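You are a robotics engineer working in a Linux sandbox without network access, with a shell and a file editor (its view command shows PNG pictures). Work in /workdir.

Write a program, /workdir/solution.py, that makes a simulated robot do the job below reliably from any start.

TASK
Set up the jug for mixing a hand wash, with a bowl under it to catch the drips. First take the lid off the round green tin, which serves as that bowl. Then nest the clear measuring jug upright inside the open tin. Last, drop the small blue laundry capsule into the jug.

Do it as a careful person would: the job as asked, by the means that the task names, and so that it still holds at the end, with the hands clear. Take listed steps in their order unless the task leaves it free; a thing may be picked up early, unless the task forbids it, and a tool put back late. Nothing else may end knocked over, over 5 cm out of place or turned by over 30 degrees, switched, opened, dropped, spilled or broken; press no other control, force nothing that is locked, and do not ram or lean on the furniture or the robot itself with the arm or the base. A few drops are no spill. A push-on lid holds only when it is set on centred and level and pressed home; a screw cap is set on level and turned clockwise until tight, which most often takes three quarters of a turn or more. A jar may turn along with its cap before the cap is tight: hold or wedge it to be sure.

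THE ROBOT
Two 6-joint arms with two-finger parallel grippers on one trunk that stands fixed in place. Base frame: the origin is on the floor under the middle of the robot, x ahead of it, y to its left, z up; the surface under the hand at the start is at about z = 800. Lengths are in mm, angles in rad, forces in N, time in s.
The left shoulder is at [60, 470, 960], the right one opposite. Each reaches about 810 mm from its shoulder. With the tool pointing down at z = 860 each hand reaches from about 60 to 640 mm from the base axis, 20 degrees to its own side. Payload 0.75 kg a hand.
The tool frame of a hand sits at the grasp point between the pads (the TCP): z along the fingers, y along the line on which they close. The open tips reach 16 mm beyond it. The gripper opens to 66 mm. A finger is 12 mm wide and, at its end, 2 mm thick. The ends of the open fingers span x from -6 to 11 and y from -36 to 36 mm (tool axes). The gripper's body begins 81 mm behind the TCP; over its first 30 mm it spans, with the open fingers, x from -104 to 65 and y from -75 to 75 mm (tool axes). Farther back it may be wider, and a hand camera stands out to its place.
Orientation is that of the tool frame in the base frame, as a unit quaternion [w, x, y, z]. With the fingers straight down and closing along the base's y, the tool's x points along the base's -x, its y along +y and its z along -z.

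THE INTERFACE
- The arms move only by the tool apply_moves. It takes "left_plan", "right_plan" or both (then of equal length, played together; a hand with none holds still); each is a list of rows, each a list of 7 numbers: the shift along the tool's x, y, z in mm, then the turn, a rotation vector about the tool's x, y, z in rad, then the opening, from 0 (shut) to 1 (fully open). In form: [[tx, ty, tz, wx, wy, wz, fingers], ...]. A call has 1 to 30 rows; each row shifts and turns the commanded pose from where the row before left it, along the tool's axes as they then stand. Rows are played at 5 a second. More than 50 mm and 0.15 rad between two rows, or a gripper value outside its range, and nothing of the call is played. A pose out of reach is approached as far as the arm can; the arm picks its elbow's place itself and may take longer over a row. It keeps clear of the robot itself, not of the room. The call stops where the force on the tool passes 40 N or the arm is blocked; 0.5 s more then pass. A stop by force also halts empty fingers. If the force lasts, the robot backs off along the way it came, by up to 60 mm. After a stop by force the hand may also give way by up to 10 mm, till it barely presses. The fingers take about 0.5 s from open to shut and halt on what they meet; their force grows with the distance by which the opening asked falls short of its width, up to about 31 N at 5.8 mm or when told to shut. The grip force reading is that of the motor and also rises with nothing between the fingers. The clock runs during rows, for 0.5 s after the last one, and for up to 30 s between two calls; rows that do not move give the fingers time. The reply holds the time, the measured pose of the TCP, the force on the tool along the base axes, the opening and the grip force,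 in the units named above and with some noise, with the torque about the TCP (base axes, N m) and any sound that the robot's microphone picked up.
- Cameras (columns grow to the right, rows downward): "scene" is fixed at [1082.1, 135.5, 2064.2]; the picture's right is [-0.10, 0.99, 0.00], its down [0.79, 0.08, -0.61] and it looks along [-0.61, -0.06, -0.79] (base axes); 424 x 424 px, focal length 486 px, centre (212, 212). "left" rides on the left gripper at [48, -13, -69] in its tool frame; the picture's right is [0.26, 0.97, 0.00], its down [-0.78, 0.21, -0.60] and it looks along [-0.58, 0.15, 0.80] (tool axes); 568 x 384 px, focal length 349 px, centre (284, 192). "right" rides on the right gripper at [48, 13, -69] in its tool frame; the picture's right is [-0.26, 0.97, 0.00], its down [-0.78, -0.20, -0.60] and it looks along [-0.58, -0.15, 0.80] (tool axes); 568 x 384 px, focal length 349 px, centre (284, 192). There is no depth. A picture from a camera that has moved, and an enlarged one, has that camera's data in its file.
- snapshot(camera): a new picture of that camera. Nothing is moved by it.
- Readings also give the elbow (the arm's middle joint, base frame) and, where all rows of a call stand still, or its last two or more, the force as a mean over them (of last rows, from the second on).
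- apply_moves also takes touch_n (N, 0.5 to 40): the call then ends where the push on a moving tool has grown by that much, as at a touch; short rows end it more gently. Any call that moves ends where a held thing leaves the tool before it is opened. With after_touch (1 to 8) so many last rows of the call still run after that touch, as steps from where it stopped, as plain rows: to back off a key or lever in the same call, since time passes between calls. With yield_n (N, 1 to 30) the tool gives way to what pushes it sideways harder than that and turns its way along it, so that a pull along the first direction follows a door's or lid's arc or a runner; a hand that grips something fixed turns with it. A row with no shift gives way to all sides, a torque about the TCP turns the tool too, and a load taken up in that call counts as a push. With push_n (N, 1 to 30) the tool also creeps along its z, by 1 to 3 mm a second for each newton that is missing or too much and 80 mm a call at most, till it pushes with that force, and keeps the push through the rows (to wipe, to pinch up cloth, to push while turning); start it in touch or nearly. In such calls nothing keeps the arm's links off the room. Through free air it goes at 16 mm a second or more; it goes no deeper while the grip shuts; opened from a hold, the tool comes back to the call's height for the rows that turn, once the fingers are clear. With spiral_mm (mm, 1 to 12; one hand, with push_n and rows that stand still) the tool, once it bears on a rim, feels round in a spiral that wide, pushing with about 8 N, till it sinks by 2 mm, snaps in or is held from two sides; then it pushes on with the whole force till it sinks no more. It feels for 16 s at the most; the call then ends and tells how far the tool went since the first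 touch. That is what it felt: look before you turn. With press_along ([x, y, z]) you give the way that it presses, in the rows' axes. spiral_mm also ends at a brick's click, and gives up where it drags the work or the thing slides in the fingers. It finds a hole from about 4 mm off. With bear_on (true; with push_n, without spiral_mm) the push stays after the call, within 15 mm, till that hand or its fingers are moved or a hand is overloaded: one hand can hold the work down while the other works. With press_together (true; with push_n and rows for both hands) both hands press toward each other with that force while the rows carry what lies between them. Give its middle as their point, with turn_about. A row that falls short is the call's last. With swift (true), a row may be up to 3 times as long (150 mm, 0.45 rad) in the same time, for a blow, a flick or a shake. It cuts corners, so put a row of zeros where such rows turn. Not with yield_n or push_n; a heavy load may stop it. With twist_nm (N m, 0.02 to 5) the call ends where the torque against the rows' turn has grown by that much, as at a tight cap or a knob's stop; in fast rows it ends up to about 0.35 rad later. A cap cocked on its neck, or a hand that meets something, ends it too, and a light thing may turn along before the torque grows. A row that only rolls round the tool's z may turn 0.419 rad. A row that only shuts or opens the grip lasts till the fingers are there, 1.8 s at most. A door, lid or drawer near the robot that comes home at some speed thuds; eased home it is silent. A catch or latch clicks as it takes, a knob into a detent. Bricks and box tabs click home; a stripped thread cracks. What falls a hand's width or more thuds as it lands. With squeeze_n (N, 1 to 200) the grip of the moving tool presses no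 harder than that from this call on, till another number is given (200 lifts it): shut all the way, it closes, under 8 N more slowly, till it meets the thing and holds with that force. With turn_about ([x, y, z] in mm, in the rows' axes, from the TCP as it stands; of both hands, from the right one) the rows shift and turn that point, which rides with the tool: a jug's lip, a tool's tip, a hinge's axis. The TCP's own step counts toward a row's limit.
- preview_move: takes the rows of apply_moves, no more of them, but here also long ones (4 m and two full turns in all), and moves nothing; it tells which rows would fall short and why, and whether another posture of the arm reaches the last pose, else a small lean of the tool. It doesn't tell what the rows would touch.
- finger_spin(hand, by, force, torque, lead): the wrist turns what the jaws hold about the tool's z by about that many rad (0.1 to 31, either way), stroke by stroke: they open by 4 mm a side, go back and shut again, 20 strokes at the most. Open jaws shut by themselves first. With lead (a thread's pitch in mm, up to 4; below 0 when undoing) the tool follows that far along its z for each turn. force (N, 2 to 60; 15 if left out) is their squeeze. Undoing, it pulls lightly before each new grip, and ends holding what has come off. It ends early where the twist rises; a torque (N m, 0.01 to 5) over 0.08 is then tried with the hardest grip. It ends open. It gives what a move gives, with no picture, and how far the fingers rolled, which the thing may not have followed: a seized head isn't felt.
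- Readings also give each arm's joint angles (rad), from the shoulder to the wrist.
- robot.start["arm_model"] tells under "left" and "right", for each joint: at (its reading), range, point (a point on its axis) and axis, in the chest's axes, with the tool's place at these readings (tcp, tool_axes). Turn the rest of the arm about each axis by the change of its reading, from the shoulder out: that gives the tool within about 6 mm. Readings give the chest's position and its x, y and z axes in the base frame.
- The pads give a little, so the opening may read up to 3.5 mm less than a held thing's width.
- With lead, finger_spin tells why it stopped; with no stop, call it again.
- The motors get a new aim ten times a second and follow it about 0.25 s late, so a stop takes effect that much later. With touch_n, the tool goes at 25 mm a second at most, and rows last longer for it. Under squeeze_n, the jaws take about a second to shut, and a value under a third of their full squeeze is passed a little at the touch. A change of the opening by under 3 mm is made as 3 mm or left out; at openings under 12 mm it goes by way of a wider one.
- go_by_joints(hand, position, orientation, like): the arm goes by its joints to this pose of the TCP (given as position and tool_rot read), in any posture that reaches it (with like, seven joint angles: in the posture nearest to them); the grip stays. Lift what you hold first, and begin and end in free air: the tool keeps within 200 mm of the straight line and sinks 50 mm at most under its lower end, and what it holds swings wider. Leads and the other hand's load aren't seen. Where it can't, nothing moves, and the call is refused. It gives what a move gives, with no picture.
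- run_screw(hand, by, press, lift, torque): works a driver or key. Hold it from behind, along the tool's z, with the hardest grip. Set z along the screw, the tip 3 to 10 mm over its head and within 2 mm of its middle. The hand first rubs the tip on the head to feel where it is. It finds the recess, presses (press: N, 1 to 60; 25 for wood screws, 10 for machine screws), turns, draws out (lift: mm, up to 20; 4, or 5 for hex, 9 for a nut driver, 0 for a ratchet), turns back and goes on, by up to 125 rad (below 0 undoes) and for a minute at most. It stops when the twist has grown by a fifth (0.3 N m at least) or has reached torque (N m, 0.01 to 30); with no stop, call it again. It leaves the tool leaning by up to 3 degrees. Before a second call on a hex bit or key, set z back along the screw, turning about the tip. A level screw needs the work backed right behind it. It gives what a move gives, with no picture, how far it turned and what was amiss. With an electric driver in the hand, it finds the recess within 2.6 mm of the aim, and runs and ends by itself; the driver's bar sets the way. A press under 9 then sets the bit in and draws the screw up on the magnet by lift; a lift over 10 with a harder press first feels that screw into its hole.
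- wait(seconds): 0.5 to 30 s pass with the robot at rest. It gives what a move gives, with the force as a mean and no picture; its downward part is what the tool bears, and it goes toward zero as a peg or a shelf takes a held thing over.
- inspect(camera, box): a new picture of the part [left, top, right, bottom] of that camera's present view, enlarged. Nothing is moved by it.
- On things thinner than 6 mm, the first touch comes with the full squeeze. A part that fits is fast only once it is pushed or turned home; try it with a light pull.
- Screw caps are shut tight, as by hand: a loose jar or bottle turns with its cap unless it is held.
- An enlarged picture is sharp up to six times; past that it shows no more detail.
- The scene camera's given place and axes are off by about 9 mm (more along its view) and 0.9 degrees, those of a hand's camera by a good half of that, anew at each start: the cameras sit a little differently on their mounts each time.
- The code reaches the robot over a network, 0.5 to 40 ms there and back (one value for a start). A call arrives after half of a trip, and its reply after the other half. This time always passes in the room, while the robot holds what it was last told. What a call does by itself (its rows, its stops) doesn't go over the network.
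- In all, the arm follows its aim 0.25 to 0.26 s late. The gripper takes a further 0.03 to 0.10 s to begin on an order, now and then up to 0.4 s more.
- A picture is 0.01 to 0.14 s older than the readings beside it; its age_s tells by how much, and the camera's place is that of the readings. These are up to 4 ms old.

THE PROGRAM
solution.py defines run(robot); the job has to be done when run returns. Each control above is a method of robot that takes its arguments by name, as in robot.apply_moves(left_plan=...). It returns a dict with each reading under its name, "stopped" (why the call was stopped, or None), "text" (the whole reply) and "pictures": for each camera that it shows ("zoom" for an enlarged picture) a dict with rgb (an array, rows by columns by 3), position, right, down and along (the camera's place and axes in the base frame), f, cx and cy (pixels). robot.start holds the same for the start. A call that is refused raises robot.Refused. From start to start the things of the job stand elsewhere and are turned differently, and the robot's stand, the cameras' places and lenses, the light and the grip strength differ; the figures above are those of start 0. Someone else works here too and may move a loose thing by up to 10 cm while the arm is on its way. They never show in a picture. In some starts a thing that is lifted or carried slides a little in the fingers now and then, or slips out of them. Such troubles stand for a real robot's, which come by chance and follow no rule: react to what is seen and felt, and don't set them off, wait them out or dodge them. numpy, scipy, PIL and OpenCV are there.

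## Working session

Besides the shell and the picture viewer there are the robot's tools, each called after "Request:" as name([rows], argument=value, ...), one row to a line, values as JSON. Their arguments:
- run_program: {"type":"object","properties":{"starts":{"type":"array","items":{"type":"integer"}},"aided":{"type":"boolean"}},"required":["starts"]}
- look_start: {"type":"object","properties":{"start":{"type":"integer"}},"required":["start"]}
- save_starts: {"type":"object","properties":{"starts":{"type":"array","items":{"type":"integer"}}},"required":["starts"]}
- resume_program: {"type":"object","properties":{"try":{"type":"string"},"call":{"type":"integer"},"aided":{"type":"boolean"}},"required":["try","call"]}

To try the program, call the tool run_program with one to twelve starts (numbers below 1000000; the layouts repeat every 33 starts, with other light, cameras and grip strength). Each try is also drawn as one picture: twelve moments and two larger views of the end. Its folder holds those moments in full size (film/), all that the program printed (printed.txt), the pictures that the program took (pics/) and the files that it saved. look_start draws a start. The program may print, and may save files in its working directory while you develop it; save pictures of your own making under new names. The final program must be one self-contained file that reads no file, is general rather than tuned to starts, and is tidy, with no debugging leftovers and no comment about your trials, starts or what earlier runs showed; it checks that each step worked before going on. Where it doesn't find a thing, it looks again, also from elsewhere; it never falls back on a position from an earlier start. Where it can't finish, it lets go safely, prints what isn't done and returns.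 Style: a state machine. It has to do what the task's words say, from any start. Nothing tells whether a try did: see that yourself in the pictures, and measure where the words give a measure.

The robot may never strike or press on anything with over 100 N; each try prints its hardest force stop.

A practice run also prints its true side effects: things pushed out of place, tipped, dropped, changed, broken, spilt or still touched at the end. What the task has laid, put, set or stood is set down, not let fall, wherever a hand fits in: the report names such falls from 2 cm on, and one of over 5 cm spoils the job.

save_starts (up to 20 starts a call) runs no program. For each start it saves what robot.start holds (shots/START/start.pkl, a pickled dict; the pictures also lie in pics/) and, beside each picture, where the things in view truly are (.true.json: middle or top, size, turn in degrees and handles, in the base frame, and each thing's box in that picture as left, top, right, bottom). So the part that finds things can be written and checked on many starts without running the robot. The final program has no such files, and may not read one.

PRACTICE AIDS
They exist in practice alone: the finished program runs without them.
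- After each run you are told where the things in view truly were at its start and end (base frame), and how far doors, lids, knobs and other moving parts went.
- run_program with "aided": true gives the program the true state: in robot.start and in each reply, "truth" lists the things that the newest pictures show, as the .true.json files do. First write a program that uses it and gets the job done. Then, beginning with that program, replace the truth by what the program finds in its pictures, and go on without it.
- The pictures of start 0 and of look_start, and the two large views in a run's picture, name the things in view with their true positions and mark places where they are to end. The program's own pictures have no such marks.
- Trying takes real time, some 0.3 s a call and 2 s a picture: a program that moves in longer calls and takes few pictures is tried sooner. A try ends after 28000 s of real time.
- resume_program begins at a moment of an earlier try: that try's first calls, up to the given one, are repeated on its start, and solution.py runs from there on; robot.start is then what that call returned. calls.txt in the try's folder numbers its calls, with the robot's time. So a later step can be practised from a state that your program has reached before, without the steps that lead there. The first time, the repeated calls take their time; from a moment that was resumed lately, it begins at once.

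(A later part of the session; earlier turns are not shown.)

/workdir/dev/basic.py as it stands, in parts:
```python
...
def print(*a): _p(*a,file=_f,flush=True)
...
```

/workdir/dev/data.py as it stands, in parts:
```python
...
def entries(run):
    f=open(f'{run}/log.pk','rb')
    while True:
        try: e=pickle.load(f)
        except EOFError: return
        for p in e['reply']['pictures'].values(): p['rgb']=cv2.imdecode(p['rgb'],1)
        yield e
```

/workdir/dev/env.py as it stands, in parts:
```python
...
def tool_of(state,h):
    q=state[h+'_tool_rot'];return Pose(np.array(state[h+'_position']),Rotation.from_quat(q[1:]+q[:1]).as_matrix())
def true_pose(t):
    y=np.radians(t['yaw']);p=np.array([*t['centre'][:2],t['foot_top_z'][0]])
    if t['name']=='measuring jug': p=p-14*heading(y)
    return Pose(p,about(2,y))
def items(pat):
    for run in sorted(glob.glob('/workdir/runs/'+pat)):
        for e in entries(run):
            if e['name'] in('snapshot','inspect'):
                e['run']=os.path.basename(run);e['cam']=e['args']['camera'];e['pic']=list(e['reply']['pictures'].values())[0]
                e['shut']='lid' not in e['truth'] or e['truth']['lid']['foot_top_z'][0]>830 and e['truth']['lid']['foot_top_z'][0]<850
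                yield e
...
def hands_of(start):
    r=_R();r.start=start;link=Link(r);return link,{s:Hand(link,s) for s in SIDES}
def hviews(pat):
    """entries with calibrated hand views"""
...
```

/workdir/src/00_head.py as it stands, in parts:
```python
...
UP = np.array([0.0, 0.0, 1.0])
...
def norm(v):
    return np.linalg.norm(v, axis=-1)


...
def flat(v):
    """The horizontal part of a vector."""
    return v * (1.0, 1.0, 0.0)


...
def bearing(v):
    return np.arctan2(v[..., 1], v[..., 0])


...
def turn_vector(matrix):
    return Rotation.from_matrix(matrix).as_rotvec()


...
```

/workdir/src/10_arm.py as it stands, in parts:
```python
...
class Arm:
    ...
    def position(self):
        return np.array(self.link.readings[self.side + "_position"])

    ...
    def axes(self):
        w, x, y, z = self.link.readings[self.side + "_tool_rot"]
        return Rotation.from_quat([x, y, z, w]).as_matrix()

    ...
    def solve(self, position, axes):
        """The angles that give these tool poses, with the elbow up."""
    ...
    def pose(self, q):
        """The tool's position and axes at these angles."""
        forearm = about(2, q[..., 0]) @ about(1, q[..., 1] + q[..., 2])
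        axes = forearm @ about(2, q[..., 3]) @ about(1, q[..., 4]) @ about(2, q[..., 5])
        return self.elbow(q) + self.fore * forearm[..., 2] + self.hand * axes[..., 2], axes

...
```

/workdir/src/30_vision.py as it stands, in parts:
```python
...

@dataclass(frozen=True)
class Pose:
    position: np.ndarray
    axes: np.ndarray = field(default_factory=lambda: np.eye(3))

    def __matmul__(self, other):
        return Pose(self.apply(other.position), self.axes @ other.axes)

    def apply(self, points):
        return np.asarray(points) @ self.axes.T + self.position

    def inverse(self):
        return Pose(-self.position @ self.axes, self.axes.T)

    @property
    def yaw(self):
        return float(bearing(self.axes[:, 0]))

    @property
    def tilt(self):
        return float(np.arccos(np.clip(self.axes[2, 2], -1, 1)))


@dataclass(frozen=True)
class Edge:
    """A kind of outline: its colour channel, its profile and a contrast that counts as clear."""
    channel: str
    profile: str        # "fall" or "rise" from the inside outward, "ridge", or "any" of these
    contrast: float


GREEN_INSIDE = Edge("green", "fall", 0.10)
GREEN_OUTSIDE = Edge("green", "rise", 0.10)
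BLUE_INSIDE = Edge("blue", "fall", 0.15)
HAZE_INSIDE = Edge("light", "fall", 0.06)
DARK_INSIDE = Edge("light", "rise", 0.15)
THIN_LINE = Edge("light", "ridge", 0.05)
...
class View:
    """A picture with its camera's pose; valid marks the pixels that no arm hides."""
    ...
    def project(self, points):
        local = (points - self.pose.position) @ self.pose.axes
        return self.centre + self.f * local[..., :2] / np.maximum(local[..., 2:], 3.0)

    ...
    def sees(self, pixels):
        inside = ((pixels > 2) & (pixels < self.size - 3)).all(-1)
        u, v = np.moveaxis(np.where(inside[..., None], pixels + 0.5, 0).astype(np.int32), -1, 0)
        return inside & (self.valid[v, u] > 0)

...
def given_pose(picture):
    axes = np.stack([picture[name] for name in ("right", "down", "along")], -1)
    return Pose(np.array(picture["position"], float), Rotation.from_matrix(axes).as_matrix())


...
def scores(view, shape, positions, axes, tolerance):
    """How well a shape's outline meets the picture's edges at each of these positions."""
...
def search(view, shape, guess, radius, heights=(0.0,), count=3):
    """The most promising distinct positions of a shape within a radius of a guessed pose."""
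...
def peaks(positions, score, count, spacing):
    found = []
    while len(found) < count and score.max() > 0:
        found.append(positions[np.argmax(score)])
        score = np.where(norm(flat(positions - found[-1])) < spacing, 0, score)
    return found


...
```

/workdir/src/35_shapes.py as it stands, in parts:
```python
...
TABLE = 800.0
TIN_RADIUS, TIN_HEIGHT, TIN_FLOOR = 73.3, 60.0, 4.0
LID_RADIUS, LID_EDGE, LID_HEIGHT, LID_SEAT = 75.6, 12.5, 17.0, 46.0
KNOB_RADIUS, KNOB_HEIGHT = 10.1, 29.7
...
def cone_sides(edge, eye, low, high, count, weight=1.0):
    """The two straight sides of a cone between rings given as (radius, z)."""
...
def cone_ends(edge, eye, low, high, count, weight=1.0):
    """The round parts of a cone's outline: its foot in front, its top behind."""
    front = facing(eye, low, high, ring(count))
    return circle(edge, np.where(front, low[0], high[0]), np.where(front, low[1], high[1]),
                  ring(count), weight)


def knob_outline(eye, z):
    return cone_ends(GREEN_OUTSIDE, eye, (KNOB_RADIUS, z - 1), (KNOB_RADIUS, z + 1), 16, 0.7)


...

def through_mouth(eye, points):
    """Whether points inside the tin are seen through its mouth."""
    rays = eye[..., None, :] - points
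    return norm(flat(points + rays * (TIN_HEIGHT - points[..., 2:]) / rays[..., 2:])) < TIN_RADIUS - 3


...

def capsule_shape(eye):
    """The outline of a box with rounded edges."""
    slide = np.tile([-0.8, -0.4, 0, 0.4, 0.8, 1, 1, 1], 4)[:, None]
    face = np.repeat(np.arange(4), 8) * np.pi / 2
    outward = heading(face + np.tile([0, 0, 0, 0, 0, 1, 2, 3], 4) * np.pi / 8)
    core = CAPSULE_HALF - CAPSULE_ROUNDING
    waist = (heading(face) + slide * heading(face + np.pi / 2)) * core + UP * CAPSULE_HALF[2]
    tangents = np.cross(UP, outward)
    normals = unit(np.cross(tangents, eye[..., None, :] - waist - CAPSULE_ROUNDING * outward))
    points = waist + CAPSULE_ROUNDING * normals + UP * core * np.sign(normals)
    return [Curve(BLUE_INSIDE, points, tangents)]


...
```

View /workdir/v/a.png

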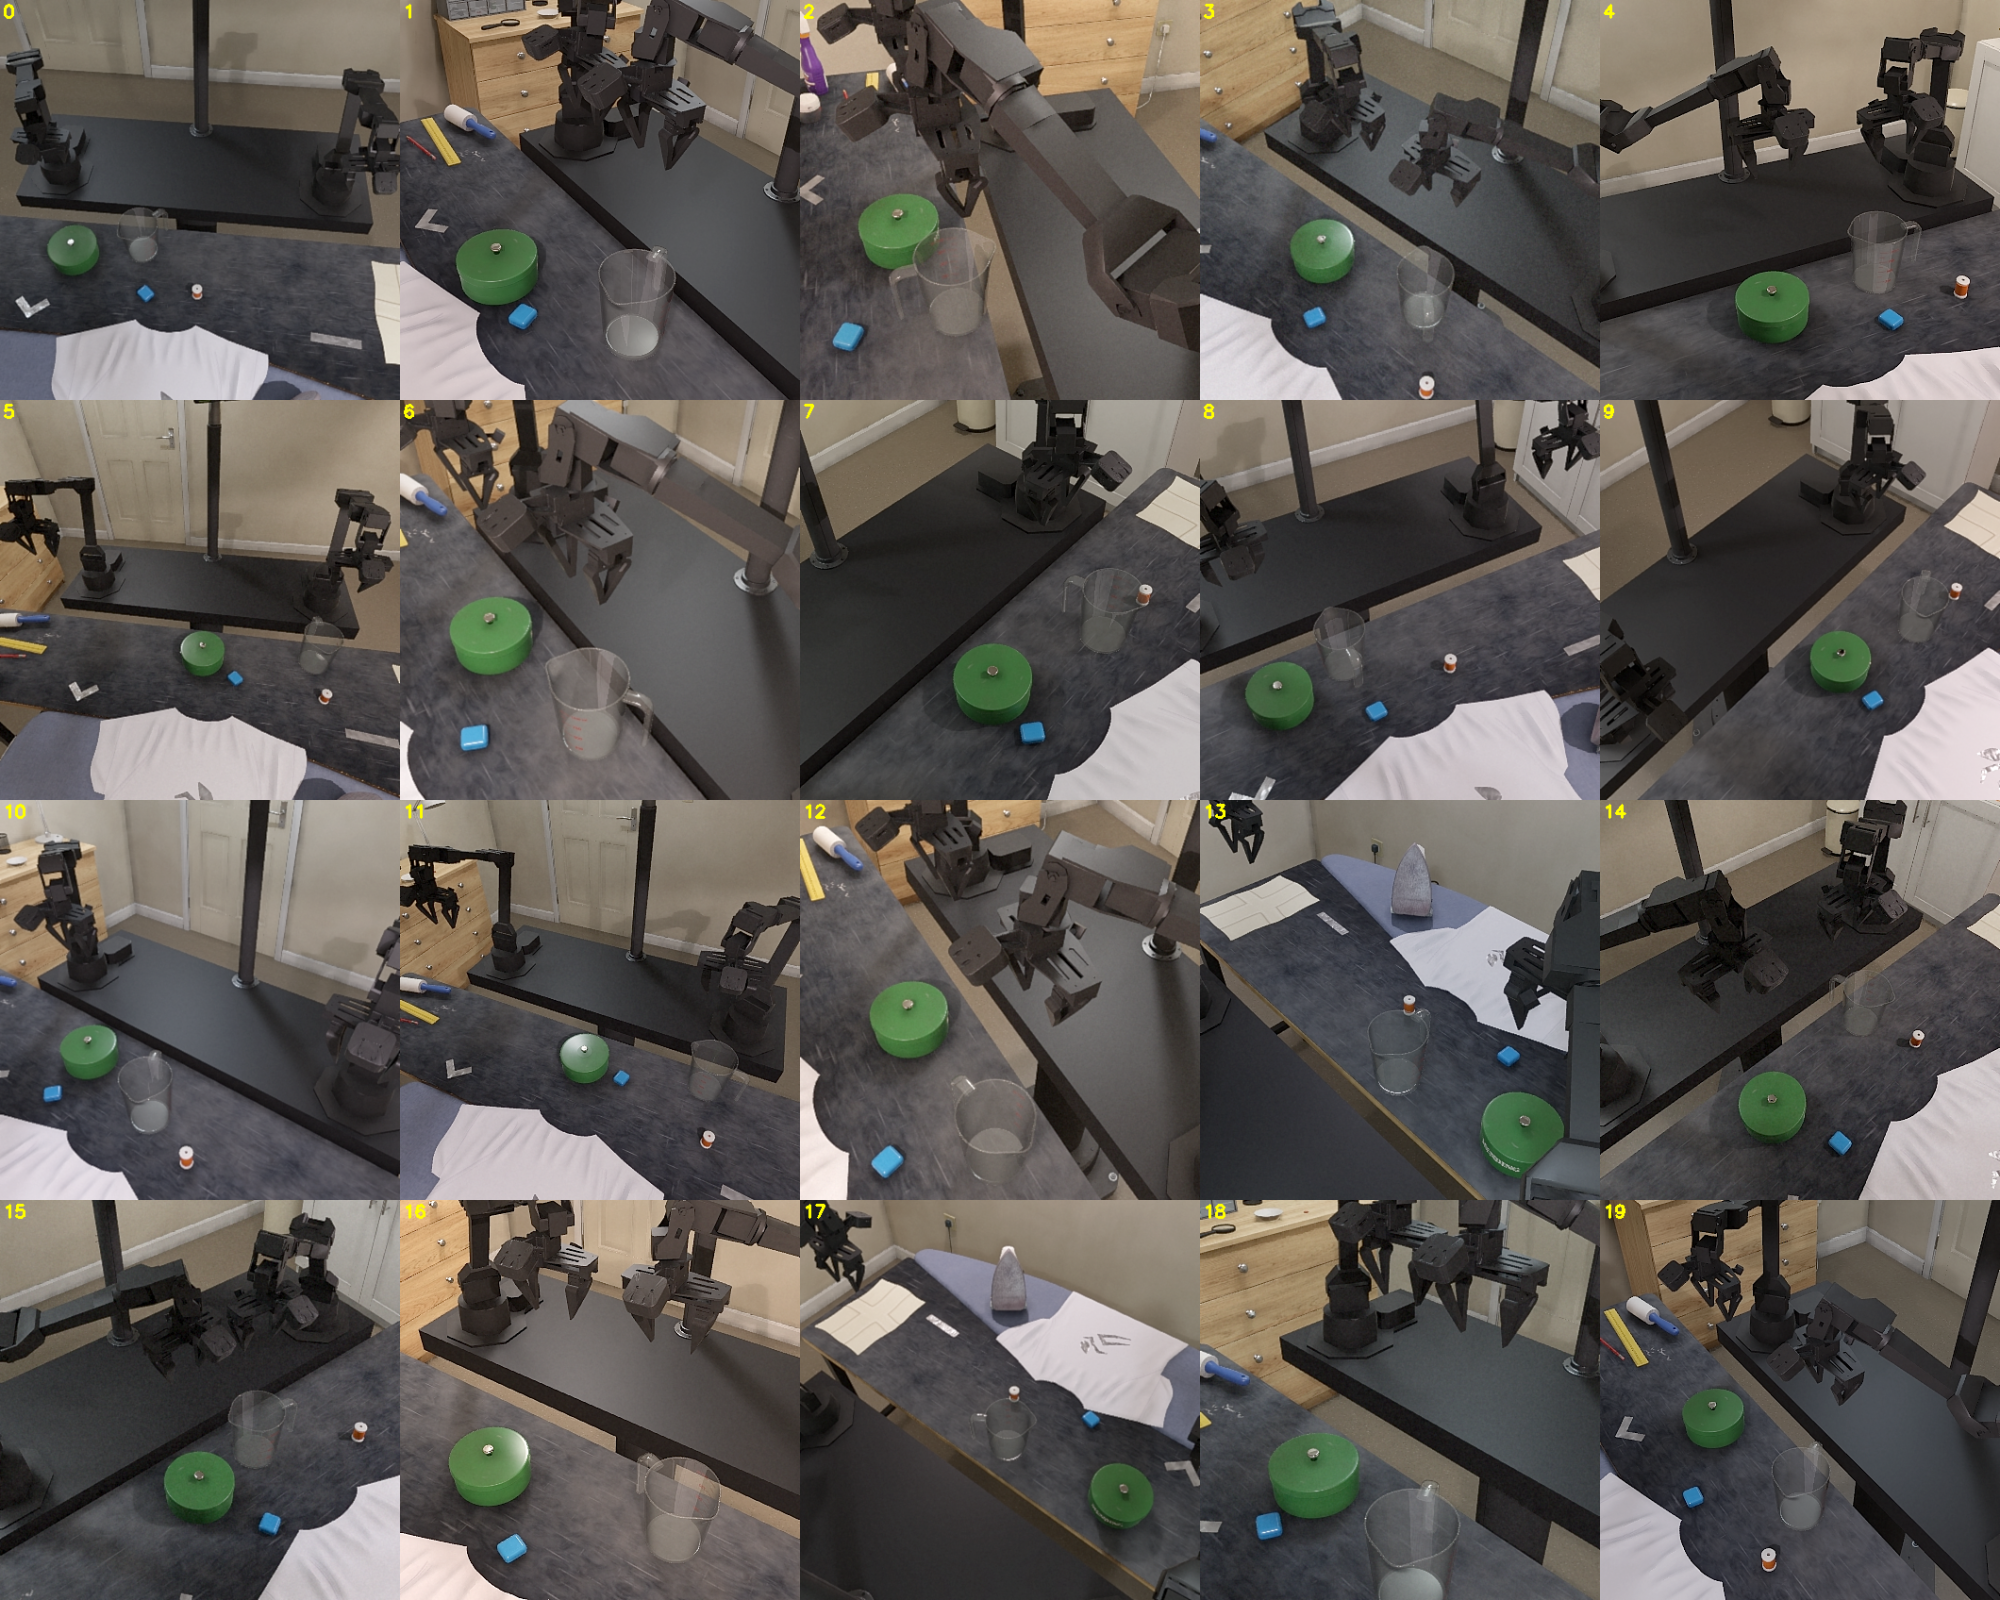

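```bash
cd /workdir && cat > dev/x.py <<'E'
from env import *
O=[]
sh=lambda e:{'measuring jug':jug_shape,'lid':lid_shape,'mending tin':shut_tin_shape if e['shut'] else open_tin_shape}[e['tag']]
for e in hviews('009_*'):
    if e['cam']=='scene' or e['tag'] not in('measuring jug','lid','mending tin'): continue
    v=e['view'];T=true_pose(e['truth'][e['tag']]);h=e['hand']
    F=[fit(v,sh(e),c,[30,30,15,.1,.1,.1],prior=T,spreads=(10,8,6,6,4,4,2.5,2.5,1.5,1.5)) for c in search(v,sh(e),T,40,(-8,0,8))];f=max(F,key=lambda f:f.support)
    if f.support<.7: continue
    W=T@f.pose.inverse()
    O.append((e['run'],e['cam'],e['n'],e['tag'],h.angles,h.position,h.axes,W.apply(h.position)-h.position,turn_vector(W.axes),np.sqrt(np.diag(f.covariance))))
pickle.dump(O,open('/tmp/err.pk','wb'))
E
python3 dev/x.py; cat > dev/y.py <<'E'
from env import *
O=pickle.load(open('/tmp/err.pk','rb'))
link,H=hands_of(next(entries('runs/009_start15'))['reply'])
def JW(h,q):
    p,R=h.pose(q);return np.array([np.r_[(h.pose(q+1e-4*e)[0]-p),turn_vector(h.pose(q+1e-4*e)[1]@R.T)]/1e-4 for e in np.eye(6)]).T
for k in sorted(set(o[:2] for o in O)):
    S=[o for o in O if o[:2]==k];h=H[k[1]]
    if k[0] in('009_start15','009_start4'):
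        for o in S: print(o[2],o[3][:5],np.degrees(o[4]).round(),o[5].round(),'dp',o[7],'rot',np.degrees(o[8]),'sd',np.degrees(o[9][3:]))
    A=np.vstack([JW(h,o[4])[3:5] for o in S]);b=np.concatenate([o[8][:2] for o in S])
    x=np.linalg.solve(A.T@A+0.05*np.eye(6),A.T@b)
    print(k,len(S),'rms',np.degrees(np.sqrt((b**2).mean())).round(2),'const',np.degrees(b.reshape(-1,2).std(0).mean()).round(2),'joint',np.degrees((b-A@x).std()).round(2),np.degrees(x),'dp',np.mean([o[7] for o in S],0),np.std([o[7] for o in S],0))
E
python3 dev/y.py
```

```text
13 mendi [-80.  48.  41.  34.  69. 125.] [ 264. -106. 1022.] dp [-10.8  -7.5   1.1] rot [-2.4  0.9 -0. ] sd [0.4 0.4 5.7]
16 mendi [ -55.   57.   32.  -29.   73. -129.] [340. -87. 962.] dp [-2.8 -6.2  7.4] rot [-2.9 -0.7  0.1] sd [0.3 0.4 5.7]
18 mendi [-61.  35.  55.  -8.  77.  11.] [ 286.    2. 1011.] dp [-5.3 -6.5  5.2] rot [-2.9  0.5 -0. ] sd [0.3 0.4 5.7]
20 mendi [-60.  51.  32. -14.  85.  19.] [305. -54. 998.] dp [-5.2 -5.5  4.7] rot [-3.1  0.4 -0. ] sd [0.3 0.4 5.7]
22 measu [-68.  39.  39.  16. 100. 128.] [ 295.   34. 1071.] dp [-6.5 -6.7  0.8] rot [-2.9  0.5 -0.8] sd [0.1 0.1 0.2]
24 measu [-73.  29.  41.  30. 104. 103.] [ 282.   76. 1160.] dp [-5.8 -6.7  0.7] rot [-2.1  0.7 -1.9] sd [0.1 0.1 0.2]
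26 measu [-69.  21.  68.  10.  90.  -2.] [ 241.   99. 1051.] dp [-7.8 -5.3  0.4] rot [-3.2  0.9 -1.8] sd [0.1 0.1 0.3]
28 measu [-75.  20.  58.  33.  93.  99.] [ 272.   85. 1142.] dp [-7.4 -6.2  0. ] rot [-2.2  1.  -1.8] sd [0.1 0.1 0.2]
83 mendi [ -59.   45.   48.  -17.   59. -142.] [326. -79. 988.] dp [-2.4 -4.9 11.2] rot [-3.  -0.3  0. ] sd [0.4 0.4 5.7]
85 mendi [-69.  48.  31.  -3.  89. -54.] [ 254.  -60. 1023.] dp [-9.3 -5.2  7.2] rot [-3.6  0.6 -0.1] sd [0.2 0.4 5.7]
88 mendi [-76.  43.  46.  25.  68. 144.] [ 275.  -82. 1030.] dp [-10.   -5.6   6.3] rot [-2.8  0.7  0. ] sd [0.4 0.4 5.7]
('009_start15', 'left') 11 rms 2.08 const 0.47 joint 0.25 [-0.  -0.6 -0.6 -1.7 -1.3  0.7] dp [-6.7 -6.   4.1] [2.6 0.8 3.6]
36 mendi [ 42.  57.  36.  25. 111.  69.] [362. -95. 942.] dp [-1.4  3.4 -4.3] rot [ 3.6 -2.5 -0. ] sd [0.4 0.4 5.7]
38 mendi [ 37.   9.  94.  29.  64. 113.] [ 320. -165. 1023.] dp [-2.8  3.3 -0.1] rot [ 1.  -4.6  0. ] sd [0.6 0.4 5.7]
40 mendi [ 57.  35.  56.   1. 106.   8.] [ 284. -119. 1012.] dp [-1.8 10.3 -4.2] rot [ 1.8  0.3 -0. ] sd [0.4 0.4 5.7]
42 mendi [ 53.  49.  39.   1. 117.   4.] [ 327. -112.  987.] dp [-1.8  5.  -4.4] rot [ 2.4  0.4 -0. ] sd [0.3 0.4 5.7]
44 measu [ 56.  23.  66.  16.  61. 149.] [ 308.  -11. 1084.] dp [-3.2  7.   1.9] rot [ 0.6 -4.5  3.5] sd [0.1 0.1 0.2]
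47 measu [ 62.  45.  32.   3.  99. -49.] [ 294.   -2. 1047.] dp [-3.5  6.5 -1.8] rot [ 1.2 -1.4  4.5] sd [0.1 0.1 0.2]
49 measu [69. 28. 55. -4. 82. 22.] [ 248.  -15. 1074.] dp [-6.   7.1 -0.5] rot [ 0.7 -2.   4.6] sd [0.1 0.1 0.2]
51 measu [  63.   27.   45.  -11.   93. -105.] [ 310.  -67. 1136.] dp [-4.1  6.9  0.4] rot [-0.4 -2.   5. ] sd [0.2 0.2 0.3]
92 mendi [  46.   20.   91.    5.   61. -106.] [ 337. -161.  943.] dp [-1.7  2.9  1.8] rot [ 0.5 -2.   0. ] sd [0.3 0.3 5.7]
94 mendi [ 67.  16.  94. -14.  58.  88.] [ 259. -106.  961.] dp [-3.6 15.   1.4] rot [-0.3 -1.9 -0. ] sd [0.3 0.2 5.7]
97 mendi [ 70.  25.  73. -29.  92. -84.] [ 286. -132. 1023.] dp [-3.2 11.6  1.6] rot [-1.4  0.9  0. ] sd [0.5 0.4 5.7]
99 lid [ 28.  12. 111.   7.  54. -83.] [ 343. -298.  902.] dp [-0.4  3.7 -0.2] rot [-0.4 -2.1  0. ] sd [0.3 0.3 5.7]
('009_start15', 'right') 12 rms 2.02 const 1.48 joint 0.29 [ 0.  -0.6 -0.6 -0.6 -0.2 -5.5] dp [-2.8  6.9 -0.7] [1.4 3.6 2.3]
('009_start2', 'left') 5 rms 1.4 const 0.2 joint 0.12 [0.  0.7 0.7 0.3 0.6 0.3] dp [2.9 8.  1.2] [2.  1.2 0.8]
('009_start2', 'right') 12 rms 0.46 const 0.24 joint 0.18 [-0.   0.1  0.1 -0.5  0.1  0.2] dp [-0.2  0.3 -0.1] [1.2 0.9 2. ]
('009_start22', 'left') 11 rms 2.28 const 0.69 joint 0.3 [ 0.   0.1  0.1  3.3  1.1 -1.6] dp [ 3.4  3.1 -0.4] [1.8 3.4 3.1]
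('009_start22', 'right') 8 rms 1.9 const 0.73 joint 0.28 [ 0.   0.7  0.7  2.2 -0.3 -2. ] dp [ 1.3 -5.1  0.5] [1.  1.8 2.2]
('009_start29', 'left') 4 rms 1.93 const 0.45 joint 0.18 [-0.   0.3  0.3 -2.7 -0.4  0.8] dp [-1.7  3.5 -0.1] [1.3 0.8 2.1]
('009_start29', 'right') 12 rms 1.67 const 1.66 joint 0.25 [-0.   0.   0.   0.7 -0.9 -5.2] dp [-0.8  0.9  0.9] [2.6 3.  2.2]
('009_start31', 'left') 10 rms 0.95 const 0.93 joint 0.38 [-0.  -0.5 -0.5 -1.4  0.3  3.7] dp [-2.   0.7  1.3] [2.8 1.9 1.6]
('009_start31', 'right') 12 rms 3.0 const 0.86 joint 0.39 [ 0.   0.2  0.2 -3.7  1.1 -1.5] dp [ 2.8 -2.2 -1.5] [3.6 3.  4.5]
13 mendi [-75.  44.  47.  26.  67. 146.] [ 285.  -78. 1001.] dp [5.2 1.9 1.2] rot [ 0.7 -1.9  0. ] sd [0.4 0.4 5.7]
16 mendi [-72.  45.  50.   9.  72. -37.] [258. -54. 954.] dp [ 4.8  3.2 -1.4] rot [ 2.4 -1.   0. ] sd [0.2 0.3 5.7]
18 mendi [-66.  41.  38.   3.  96.  24.] [ 280.    8. 1054.] dp [ 8.1  5.7 -1.4] rot [ 2.8 -1.3 -0. ] sd [0.3 0.4 5.7]
20 mendi [-62.  52.  39.  -3.  77.  18.] [324. -48. 949.] dp [ 3.5  3.4 -2.9] rot [ 3.4 -1.  -0. ] sd [0.3 0.4 5.7]
22 measu [-35.  14.  74. -11.  93.  76.] [ 344.  228. 1073.] dp [ 1.6  5.8 -1.4] rot [ 3.9 -0.1  1.5] sd [0.1 0.1 0.3]
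25 measu [ -42.    4.   75.  -14.   80. -135.] [ 318.  177. 1145.] dp [ 2.4  3.2 -4.6] rot [2.6 0.1 1.5] sd [0.1 0.1 0.2]
27 measu [ -43.   13.   92.  -12.   66. -133.] [318. 173. 987.] dp [ 1.6  3.6 -2.8] rot [ 2.5 -0.3  0.6] sd [0.1 0.1 0.2]
30 measu [-48.   8.  71.  -2.  85. 152.] [ 317.  173. 1129.] dp [ 4.2  4.2 -2.3] rot [ 2.8 -0.8  2.5] sd [0.1 0.1 0.7]
82 mendi [-76.  39.  68.  36.  52. 109.] [284. -51. 947.] dp [5.5 0.6 4.3] rot [ 0.5 -2.3 -0. ] sd [0.4 0.3 5.7]
85 mendi [ -64.   43.   41.   -3.   72. -151.] [ 309.  -61. 1033.] dp [ 3.2  2.1 -0. ] rot [ 1.8 -1.   0. ] sd [0.5 0.4 5.7]
87 mendi [ -63.   51.   40.   -6.   73. -136.] [310. -70. 961.] dp [2.  1.7 0.3] rot [ 2.1 -1.2  0. ] sd [0.5 0.4 5.7]
('009_start4', 'left') 11 rms 1.97 const 0.83 joint 0.4 [-0.  -0.3 -0.3  2.7  2.2 -2. ] dp [ 3.8  3.2 -1. ] [1.9 1.5 2.3]
39 mendi [  69.   21.   81.  -26.   65. -130.] [ 292.  -75. 1006.] dp [-4.3  3.2 -0.1] rot [1.3 0.2 0. ] sd [0.4 0.4 5.7]
41 mendi [  71.   18.  104.  -45.   40. -122.] [284. -89. 938.] dp [-5.4  2.9 -0.2] rot [ 1.1  0.6 -0. ] sd [0.3 0.3 5.7]
43 mendi [  46.   38.   52.    5.   92. -116.] [ 383. -116. 1002.] dp [-1.9  1.  -0.6] rot [ 2.1 -0.8 -0. ] sd [0.3 0.3 5.7]
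45 mendi [ 70.  38.  61. -25.  94. -69.] [291. -86. 976.] dp [-3.4  2.3 -2. ] rot [1.5 0.8 0. ] sd [0.4 0.3 5.7]
47 measu [  78.   41.   35.  -19.   70. -144.] [ 247.  106. 1110.] dp [-4.8  3.2  1.7] rot [ 1.4 -0.2  1.1] sd [0.1 0.1 0.2]
49 measu [  77.   36.   38.  -23.   73. -159.] [ 259.   71. 1137.] dp [-4.1  3.2  1.7] rot [ 1.3 -0.2  1.8] sd [0.2 0.1 0.2]
90 mendi [ 52.  31.  66.  11.  79. 128.] [316. -76. 985.] dp [-2.5  3.9  4.5] rot [ 1.9 -0.4 -0. ] sd [0.5 0.4 5.7]
92 mendi [63. 32. 59. -1. 90. 60.] [ 267.  -60. 1016.] dp [-5.   5.   2.7] rot [ 1.4  0.2 -0. ] sd [0.3 0.3 5.7]
94 mendi [ 71.  48.  51. -20. 100. -28.] [276. -56. 941.] dp [-3.9  3.3  0.1] rot [ 1.2  0.8 -0. ] sd [0.4 0.3 5.7]
96 lid [ 20.  43.  62.  27. 101.  62.] [ 420. -244.  945.] dp [-1.6  0.9 -0.2] rot [ 2.5 -1.3 -0. ] sd [0.5 0.4 5.7]
('009_start4', 'right') 10 rms 1.24 const 0.54 joint 0.22 [ 0.  -0.4 -0.4  0.9 -0.8 -1.2] dp [-3.7  2.9  0.8] [1.2 1.2 1.8]
```

```bash
cd /workdir
python3 - <<'E'
s=open('src/30_vision.py').read()
a=s.index('@dataclass(frozen=True)\nclass Pose');b=s.index('@dataclass(frozen=True)\nclass Edge')
s=s[:a]+s[b:]
open('src/30_vision.py','w').write(s)
open('src/00_head.py','a').write('''

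@dataclass(frozen=True)
class Pose:
    """A position with axes, or an array of them."""
    position: np.ndarray
    axes: np.ndarray = field(default_factory=lambda: np.eye(3))

    def __matmul__(self, other):
        return Pose(self.apply(other.position), self.axes @ other.axes)

    def __getitem__(self, index):
        return Pose(self.position[index], self.axes[index])

    def apply(self, points):
        return self.position + (self.axes @ np.asarray(points)[..., None])[..., 0]

    def inverse(self):
        return Pose(np.zeros(3), np.swapaxes(self.axes, -1, -2)) @ Pose(-self.position)

    def shifted(self, shift):
        return Pose(self.position + shift, self.axes)

    @property
    def yaw(self):
        return bearing(self.axes[..., 0])

    @property
    def tilt(self):
        return np.arccos(np.clip(self.axes[..., 2, 2], -1, 1))


def grid(*ranges):
    """All combinations of these values, as one flat array for each range."""
    return [a.ravel() for a in np.meshgrid(*ranges, indexing="ij")]
''')
s=open('src/35_shapes.py').read()
a=s.index('def knob_outline');b=s.index('def through_mouth')
s=s[:a]+'''def knob_outline(eye):
    return cone_ends(GREEN_OUTSIDE, eye, (KNOB_RADIUS, KNOB_HEIGHT - 1), (KNOB_RADIUS, KNOB_HEIGHT + 1), 16, 0.7)


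def lid_shape(eye):
    return [cone_ends(GREEN_INSIDE, eye, (LID_RADIUS, 0), (LID_RADIUS, LID_EDGE), 56), knob_outline(eye)]


def seated_lid_shape(eye):
    """The lid with the tin under it."""
    low, high = (TIN_RADIUS, -LID_SEAT), (LID_RADIUS, LID_EDGE)
    return [cone_ends(GREEN_INSIDE, eye, low, high, 56), cone_sides(GREEN_INSIDE, eye, low, high, 3),
            knob_outline(eye)]


'''+s[b:]
s=s.replace('''def capsule_shape''','''def round_capsule_shape(eye):
    return [cone_ends(BLUE_INSIDE, eye, (22.0, 6.0), (22.0, 14.0), 20)]


def capsule_shape''')
open('src/35_shapes.py','w').write(s)
E
cat > dev/t_scene.py <<'E'
from env import *
X,Y=grid(np.arange(200,700,6.),np.arange(-620,620,6.))
def hints(v,shape,z,tol):
    P=np.c_[X,Y,np.full(len(X),TABLE+z)];P=P[v.sees(v.project(P+30*UP))];s=scores(v,shape,P,np.eye(3),tol);pk=peaks(P,s,3,60.)
    return [(p,s[np.argmin(norm(P-p))]) for p in pk]
for s in range(40):
    v=View(pickle.load(open(f'shots/{s}/start.pkl','rb'))['pictures']['scene'])
    tr=json.load(open(glob.glob(f'shots/{s}/pics/*scene*.true.json')[0]));tr={t['name']:t for t in (tr if isinstance(tr,list) else tr['things'])};out=[];t=time.time()
    for n,sh,z in (('mending tin',seated_lid_shape,46),('measuring jug',round_jug_shape,0),('laundry capsule',round_capsule_shape,0)):
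        h=hints(v,sh,z,1)
        out.append(' '.join(f"{norm(flat(p-true_pose(tr[n]).position)):4.0f}/{q:.2f}" for p,q in h[:3 if 'jug' in n else 2]) if n in tr else '-')
    print(s,' | '.join(out),round(time.time()-t,1))
E
ls shots/0/pics; python3 dev/t_scene.py
```

```text
000_left.json
000_left.png
000_left.true.json
000_right.json
000_right.png
000_right.true.json
000_scene.json
000_scene.png
000_scene.true.json
0   13/0.92   88/0.20 |   13/0.67  343/0.38  313/0.37 |   12/0.92  298/0.06 1.2
1   30/0.94   96/0.21 |   26/0.76  606/0.39  229/0.38 |   25/0.93   99/0.00 0.9
2   18/0.84   71/0.25 |   11/0.54  664/0.40  603/0.39 |    8/0.92   63/0.00 0.8
3   21/0.86   93/0.19 |   17/0.64  114/0.38  531/0.35 |   13/0.92  316/0.05 0.9
4   13/0.95   75/0.25 |    9/0.74  296/0.39  380/0.36 |   13/0.94  273/0.00 0.8
5   17/0.90   81/0.22 |   12/0.71  378/0.47 1018/0.41 |   11/0.94  794/0.49 1.1
6   11/0.94   71/0.20 |   10/0.60  623/0.35  706/0.35 |    7/0.91  278/0.00 0.7
7   28/0.95   89/0.16 |   22/0.73  139/0.35  298/0.33 |   25/0.93  135/0.01 0.8
8   12/0.94   64/0.16 |   15/0.72  621/0.38  334/0.33 |   12/0.93  277/0.03 1.0
9    4/0.95   80/0.18 |    4/0.74  316/0.41  421/0.37 |    4/0.93  119/0.00 0.9
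10   21/0.93   45/0.23 |   24/0.64  168/0.39  652/0.36 |   23/0.92  494/0.06 0.9
11   15/0.75   74/0.22 |    9/0.70  979/0.47  899/0.43 |   12/0.94  789/0.53 1.1
12   27/0.94   75/0.17 |   17/0.67  670/0.38  807/0.38 |   23/0.90  403/0.00 0.8
13    4/0.78   62/0.20 |   10/0.75  284/0.38  571/0.38 |    7/0.93  308/0.13 1.0
14   15/0.95   67/0.16 |   18/0.54  338/0.41  129/0.36 |   14/0.93  435/0.01 0.9
15   29/0.95   97/0.17 |   34/0.75  316/0.35  504/0.33 |   28/0.92  277/0.08 0.8
16    7/0.88   68/0.16 |    5/0.70  653/0.34  135/0.31 |    7/0.92   65/0.00 0.8
17   17/0.94   82/0.16 |   17/0.67  661/0.43  508/0.41 |   18/0.93  264/0.04 1.1
18   12/0.94   50/0.19 |   12/0.67  506/0.39  720/0.36 |   13/0.89  443/0.48 0.8
19   19/0.95   82/0.23 |   12/0.67  693/0.44  681/0.37 |   14/0.93  241/0.05 0.9
20   13/0.80  132/0.14 |    3/0.80  536/0.32  643/0.30 |    8/0.91  210/0.07 0.8
21   17/0.95   71/0.24 |   15/0.81  225/0.48  349/0.45 |   16/0.93  221/0.05 1.0
22    9/0.94   73/0.23 |   10/0.69  711/0.38  200/0.38 |    3/0.93  695/0.11 1.1
23    4/0.93   63/0.19 |    7/0.68  263/0.39  845/0.39 |    7/0.94  350/0.05 1.1
24    6/0.87   69/0.23 |    8/0.74  263/0.39  304/0.35 |    6/0.91  239/0.19 1.0
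25    1/0.92   82/0.15 |    2/0.63  201/0.33  743/0.30 |    1/0.93  671/0.03 0.9
26    4/0.95   85/0.15 |    6/0.61  334/0.38  266/0.35 |    4/0.92  113/0.01 0.9
27   20/0.93   93/0.15 |   30/0.62  435/0.35  299/0.35 |   28/0.90  336/0.03 0.9
28   18/0.90   76/0.24 |   12/0.75  200/0.48  673/0.42 |   17/0.91  713/0.15 0.9
29   26/0.70   71/0.19 |   17/0.74  347/0.38  380/0.37 |   22/0.89  117/0.01 1.0
30    6/0.93   84/0.16 |    7/0.59  493/0.35  243/0.33 |    2/0.92  116/0.01 0.9
31   11/0.85   72/0.25 |    5/0.62  599/0.42  123/0.38 |    5/0.91   66/0.00 0.8
32   39/0.94   36/0.22 |   39/0.72  539/0.39  180/0.38 |   34/0.93  246/0.06 0.8
33    8/0.94   75/0.15 |    7/0.76  550/0.34  178/0.33 |   11/0.93  270/0.09 1.0
34   16/0.79   70/0.24 |    8/0.59  595/0.51  705/0.46 |   18/0.91  510/0.14 0.9
35   13/0.91   56/0.16 |   11/0.78  642/0.35  415/0.32 |   11/0.90  255/0.01 0.8
36   13/0.89   74/0.14 |   14/0.72  268/0.27  132/0.27 |   15/0.86  298/0.01 0.7
37    6/0.88   76/0.16 |    4/0.56  279/0.32  622/0.31 |    2/0.91  438/0.02 0.7
38   21/0.81   49/0.23 |   15/0.69 1047/0.50  451/0.46 |   19/0.93  803/0.18 1.1
39   27/0.95   89/0.21 |   16/0.67  580/0.39  706/0.35 |   18/0.92  283/0.02 0.7
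```

```bash
cd /workdir && cat > dev/x.py <<'E'
from env import *
e=next(entries('runs/009_start15'))['reply']
print({k:v for k,v in e['pictures']['left'].items() if k!='rgb'});print(e['arm_model']['left']['range']);print(e['pictures']['left']['right'].tolist())
print([k for k in e])
link,H=hands_of(e)
for x in items('009_start15'):
    if x['cam']!='scene' and x['n']<40:
        T=given_pose(x['pic'])@H[x['cam']].mount.inverse();S=tool_of(x['state'],x['cam']);print(T.position-S.position,np.degrees(turn_vector(T.axes@S.axes.T)).round(2).tolist())
for run in sorted(glob.glob('runs/009*')):
    for x in entries(run):
        if 'heard' in x['reply']['text']: print(run,x['n'],[l for l in x['reply']['text'].split('\n') if 'heard' in l],{k:v for k,v in x['reply'].items() if k not in e and k!='truth'})
for s in range(33):
    tr={}
    for f in glob.glob(f'shots/{s}/pics/*.true.json'):
        t=json.load(open(f));tr.update({t['name']:t for t in (t if isinstance(t,list) else t['things'])})
    P={n:true_pose(t).position for n,t in tr.items() if 'yaw' in t}
    d=lambda a,b: round(float(norm(flat(P[a]-P[b])))) if a in P and b in P else -1
    T,J,C,S='mending tin','measuring jug','laundry capsule','thread spool'
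    print(s,P[T][:2],P[J][:2].round(),tr[J]['yaw'],P[C][:2],'tin-cap',d(T,C),'jug-cap',d(J,C),'tin-jug',d(T,J),'spool-cap',d(S,C),'spool-jug',d(S,J))
E
python3 dev/x.py
```

```text
{'position': array([ 237.5,   40.6, 1201.5]), 'right': array([-0.3,  1. ,  0. ]), 'down': array([0.8, 0.2, 0.6]), 'along': array([ 0.6,  0.2, -0.8]), 'f': 348.9, 'cx': 284.0, 'cy': 192.0, 'age_s': 0.037}
[[-3.05433, 3.05433], [-1.81514, 1.22173], [0.0, 0.0], [0.03491, 3.10669], [-3.05433, 3.05433], [-1.8326, 2.19911], [-3.05433, 3.05433]]
[-0.2561, 0.9666, 0.01]
['stopped', 'text', 'clock', 'left_position', 'left_tool_rot', 'left_contact_force', 'left_torque', 'left_finger_gap', 'left_finger_force', 'left_joint angles', 'left_elbow', 'right_position', 'right_tool_rot', 'right_contact_force', 'right_torque', 'right_finger_gap', 'right_finger_force', 'right_joint angles', 'right_elbow', 'chest position', 'chest axes', 'truth', 'pictures', 'arm_model']
[-0.6  0.5  0.9] [0.02, -0.0, -0.0]
[-0.9 -0.2  1.6] [0.12, -0.04, 0.06]
[-1.1  2.  -0.6] [-0.05, -0.02, -0.0]
[ 0.2  1.6 -0.7] [-0.14, 0.01, -0.0]
[-1.4  0.1  0.4] [0.06, -0.04, -0.03]
[-1.5 -0.4  0.3] [-0.01, -0.04, -0.01]
[-1.8  2.2 -0.2] [-0.14, -0.06, 0.01]
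[-1.7  1.9 -0.3] [0.02, -0.09, 0.01]
[-1.5 -0.3 -0.2] [-0.0, -0.05, -0.02]
[-1.5  1.9 -0.2] [0.01, -0.02, -0.09]
[ 0.   2.  -0.4] [-0.09, 0.03, -0.0]
[ 0.1  1.7 -0.5] [-0.12, -0.05, -0.06]
[-0.  -1.  -1.6] [0.05, -0.04, -0.1]
[-2.1 -2.6 -1.6] [0.09, -0.13, -0.08]
runs/009_start15 66 ['heard: pop'] {"right joints allow a turn about the tool's z of": [2.967, -2.967], 'heard': 'pop'}
runs/009_start2 55 ['heard: pop'] {"right joints allow a turn about the tool's z of": [2.967, -2.967], 'heard': 'pop'}
runs/009_start22 52 ['heard: pop'] {"right joints allow a turn about the tool's z of": [2.967, -2.967], 'heard': 'pop'}
runs/009_start29 60 ['heard: pop'] {"right joints allow a turn about the tool's z of": [2.967, -2.967], 'heard': 'pop'}
runs/009_start31 65 ['heard: pop'] {"right joints allow a turn about the tool's z of": [2.967, -2.967], 'heard': 'pop'}
runs/009_start4 62 ['heard: pop'] {"right joints allow a turn about the tool's z of": [2.967, -2.967], 'heard': 'pop'}
0 [ 370. -344.] [ 327. -135.] 135.0 [485. -98.] tin-cap 272 jug-cap 162 tin-jug 213 spool-cap -1 spool-jug -1
1 [ 448. -130.] [318. 126.] -154.0 [458.  -9.] tin-cap 121 jug-cap 195 tin-jug 287 spool-cap -1 spool-jug -1
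2 [ 370. -174.] [293.  16.] 6.0 [474.  30.] tin-cap 229 jug-cap 182 tin-jug 205 spool-cap 196 spool-jug 275
3 [ 370. -147.] [327. 128.] 44.0 [502. -40.] tin-cap 170 jug-cap 243 tin-jug 279 spool-cap 295 spool-jug 190
4 [320. -86.] [300. 169.] 85.0 [432. 130.] tin-cap 243 jug-cap 138 tin-jug 256 spool-cap 184 spool-jug 188
5 [370.  41.] [327. 425.] -177.0 [440. 161.] tin-cap 139 jug-cap 287 tin-jug 386 spool-cap 282 spool-jug 144
6 [ 320. -167.] [271. 104.] 122.0 [437.  10.] tin-cap 212 jug-cap 190 tin-jug 275 spool-cap 224 spool-jug 197
7 [320.  -9.] [405. 253.] -167.0 [437. -31.] tin-cap 119 jug-cap 286 tin-jug 275 spool-cap 422 spool-jug 139
8 [ 370. -299.] [ 338. -126.] -1.0 [ 499. -115.] tin-cap 225 jug-cap 161 tin-jug 176 spool-cap -1 spool-jug -1
9 [370.  13.] [448. 252.] 120.0 [492. -10.] tin-cap 124 jug-cap 266 tin-jug 251 spool-cap 424 spool-jug 163
10 [ 320. -187.] [372.  69.] -154.0 [ 465. -173.] tin-cap 146 jug-cap 260 tin-jug 261 spool-cap 389 spool-jug 152
11 [370.  35.] [299. 399.] 73.0 [379. 162.] tin-cap 127 jug-cap 250 tin-jug 370 spool-cap 288 spool-jug 175
12 [370. -83.] [353. 234.] -79.0 [514. 161.] tin-cap 283 jug-cap 176 tin-jug 317 spool-cap 162 spool-jug 143
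13 [ 370. -276.] [312.  -2.] 8.0 [ 525. -136.] tin-cap 209 jug-cap 252 tin-jug 280 spool-cap -1 spool-jug -1
14 [ 370. -204.] [324. 139.] -162.0 [ 525. -140.] tin-cap 168 jug-cap 344 tin-jug 346 spool-cap 340 spool-jug 156
15 [ 320. -130.] [300.  46.] 78.0 [471. -59.] tin-cap 167 jug-cap 201 tin-jug 177 spool-cap 333 spool-jug 254
16 [ 422. -130.] [357. 228.] -113.0 [530.   8.] tin-cap 175 jug-cap 279 tin-jug 364 spool-cap 262 spool-jug 170
17 [ 370. -325.] [329.  -6.] 120.0 [ 538. -150.] tin-cap 243 jug-cap 254 tin-jug 322 spool-cap -1 spool-jug -1
18 [ 420. -146.] [461. 118.] -153.0 [ 532. -123.] tin-cap 114 jug-cap 251 tin-jug 268 spool-cap 377 spool-jug 148
19 [ 370. -265.] [342.  66.] -147.0 [519. -98.] tin-cap 224 jug-cap 241 tin-jug 332 spool-cap 238 spool-jug 146
20 [370. -76.] [353. 118.] -89.0 [508.  12.] tin-cap 164 jug-cap 188 tin-jug 195 spool-cap 314 spool-jug 237
21 [370. -28.] [349. 247.] 4.0 [488. 139.] tin-cap 204 jug-cap 176 tin-jug 276 spool-cap 234 spool-jug 174
22 [370. -47.] [337. 336.] 117.0 [523. 217.] tin-cap 305 jug-cap 220 tin-jug 384 spool-cap 146 spool-jug 134
23 [370. -39.] [331. 267.] -144.0 [469. 183.] tin-cap 243 jug-cap 161 tin-jug 309 spool-cap 178 spool-jug 167
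24 [ 420. -248.] [385.  36.] 128.0 [ 569. -213.] tin-cap 153 jug-cap 310 tin-jug 286 spool-cap -1 spool-jug -1
25 [470. -97.] [444. 125.] 100.0 [571. 135.] tin-cap 253 jug-cap 127 tin-jug 224 spool-cap 168 spool-jug 218
26 [420. -43.] [353. 177.] 84.0 [592. -40.] tin-cap 172 jug-cap 323 tin-jug 230 spool-cap -1 spool-jug -1
27 [ 401. -130.] [364. 118.] 59.0 [517. 102.] tin-cap 259 jug-cap 154 tin-jug 251 spool-cap 169 spool-jug 205
28 [370. -84.] [361. 233.] 78.0 [495. 103.] tin-cap 225 jug-cap 187 tin-jug 317 spool-cap 214 spool-jug 137
29 [ 370. -210.] [323.  69.] -177.0 [ 516. -226.] tin-cap 147 jug-cap 352 tin-jug 283 spool-cap -1 spool-jug -1
30 [440. -80.] [475. 162.] 175.0 [508.  52.] tin-cap 148 jug-cap 115 tin-jug 244 spool-cap -1 spool-jug -1
31 [ 370. -105.] [437.  98.] -16.0 [501. -87.] tin-cap 132 jug-cap 196 tin-jug 213 spool-cap 383 spool-jug 200
32 [ 320. -303.] [284. -45.] -96.0 [ 485. -107.] tin-cap 256 jug-cap 210 tin-jug 260 spool-cap -1 spool-jug -1
```

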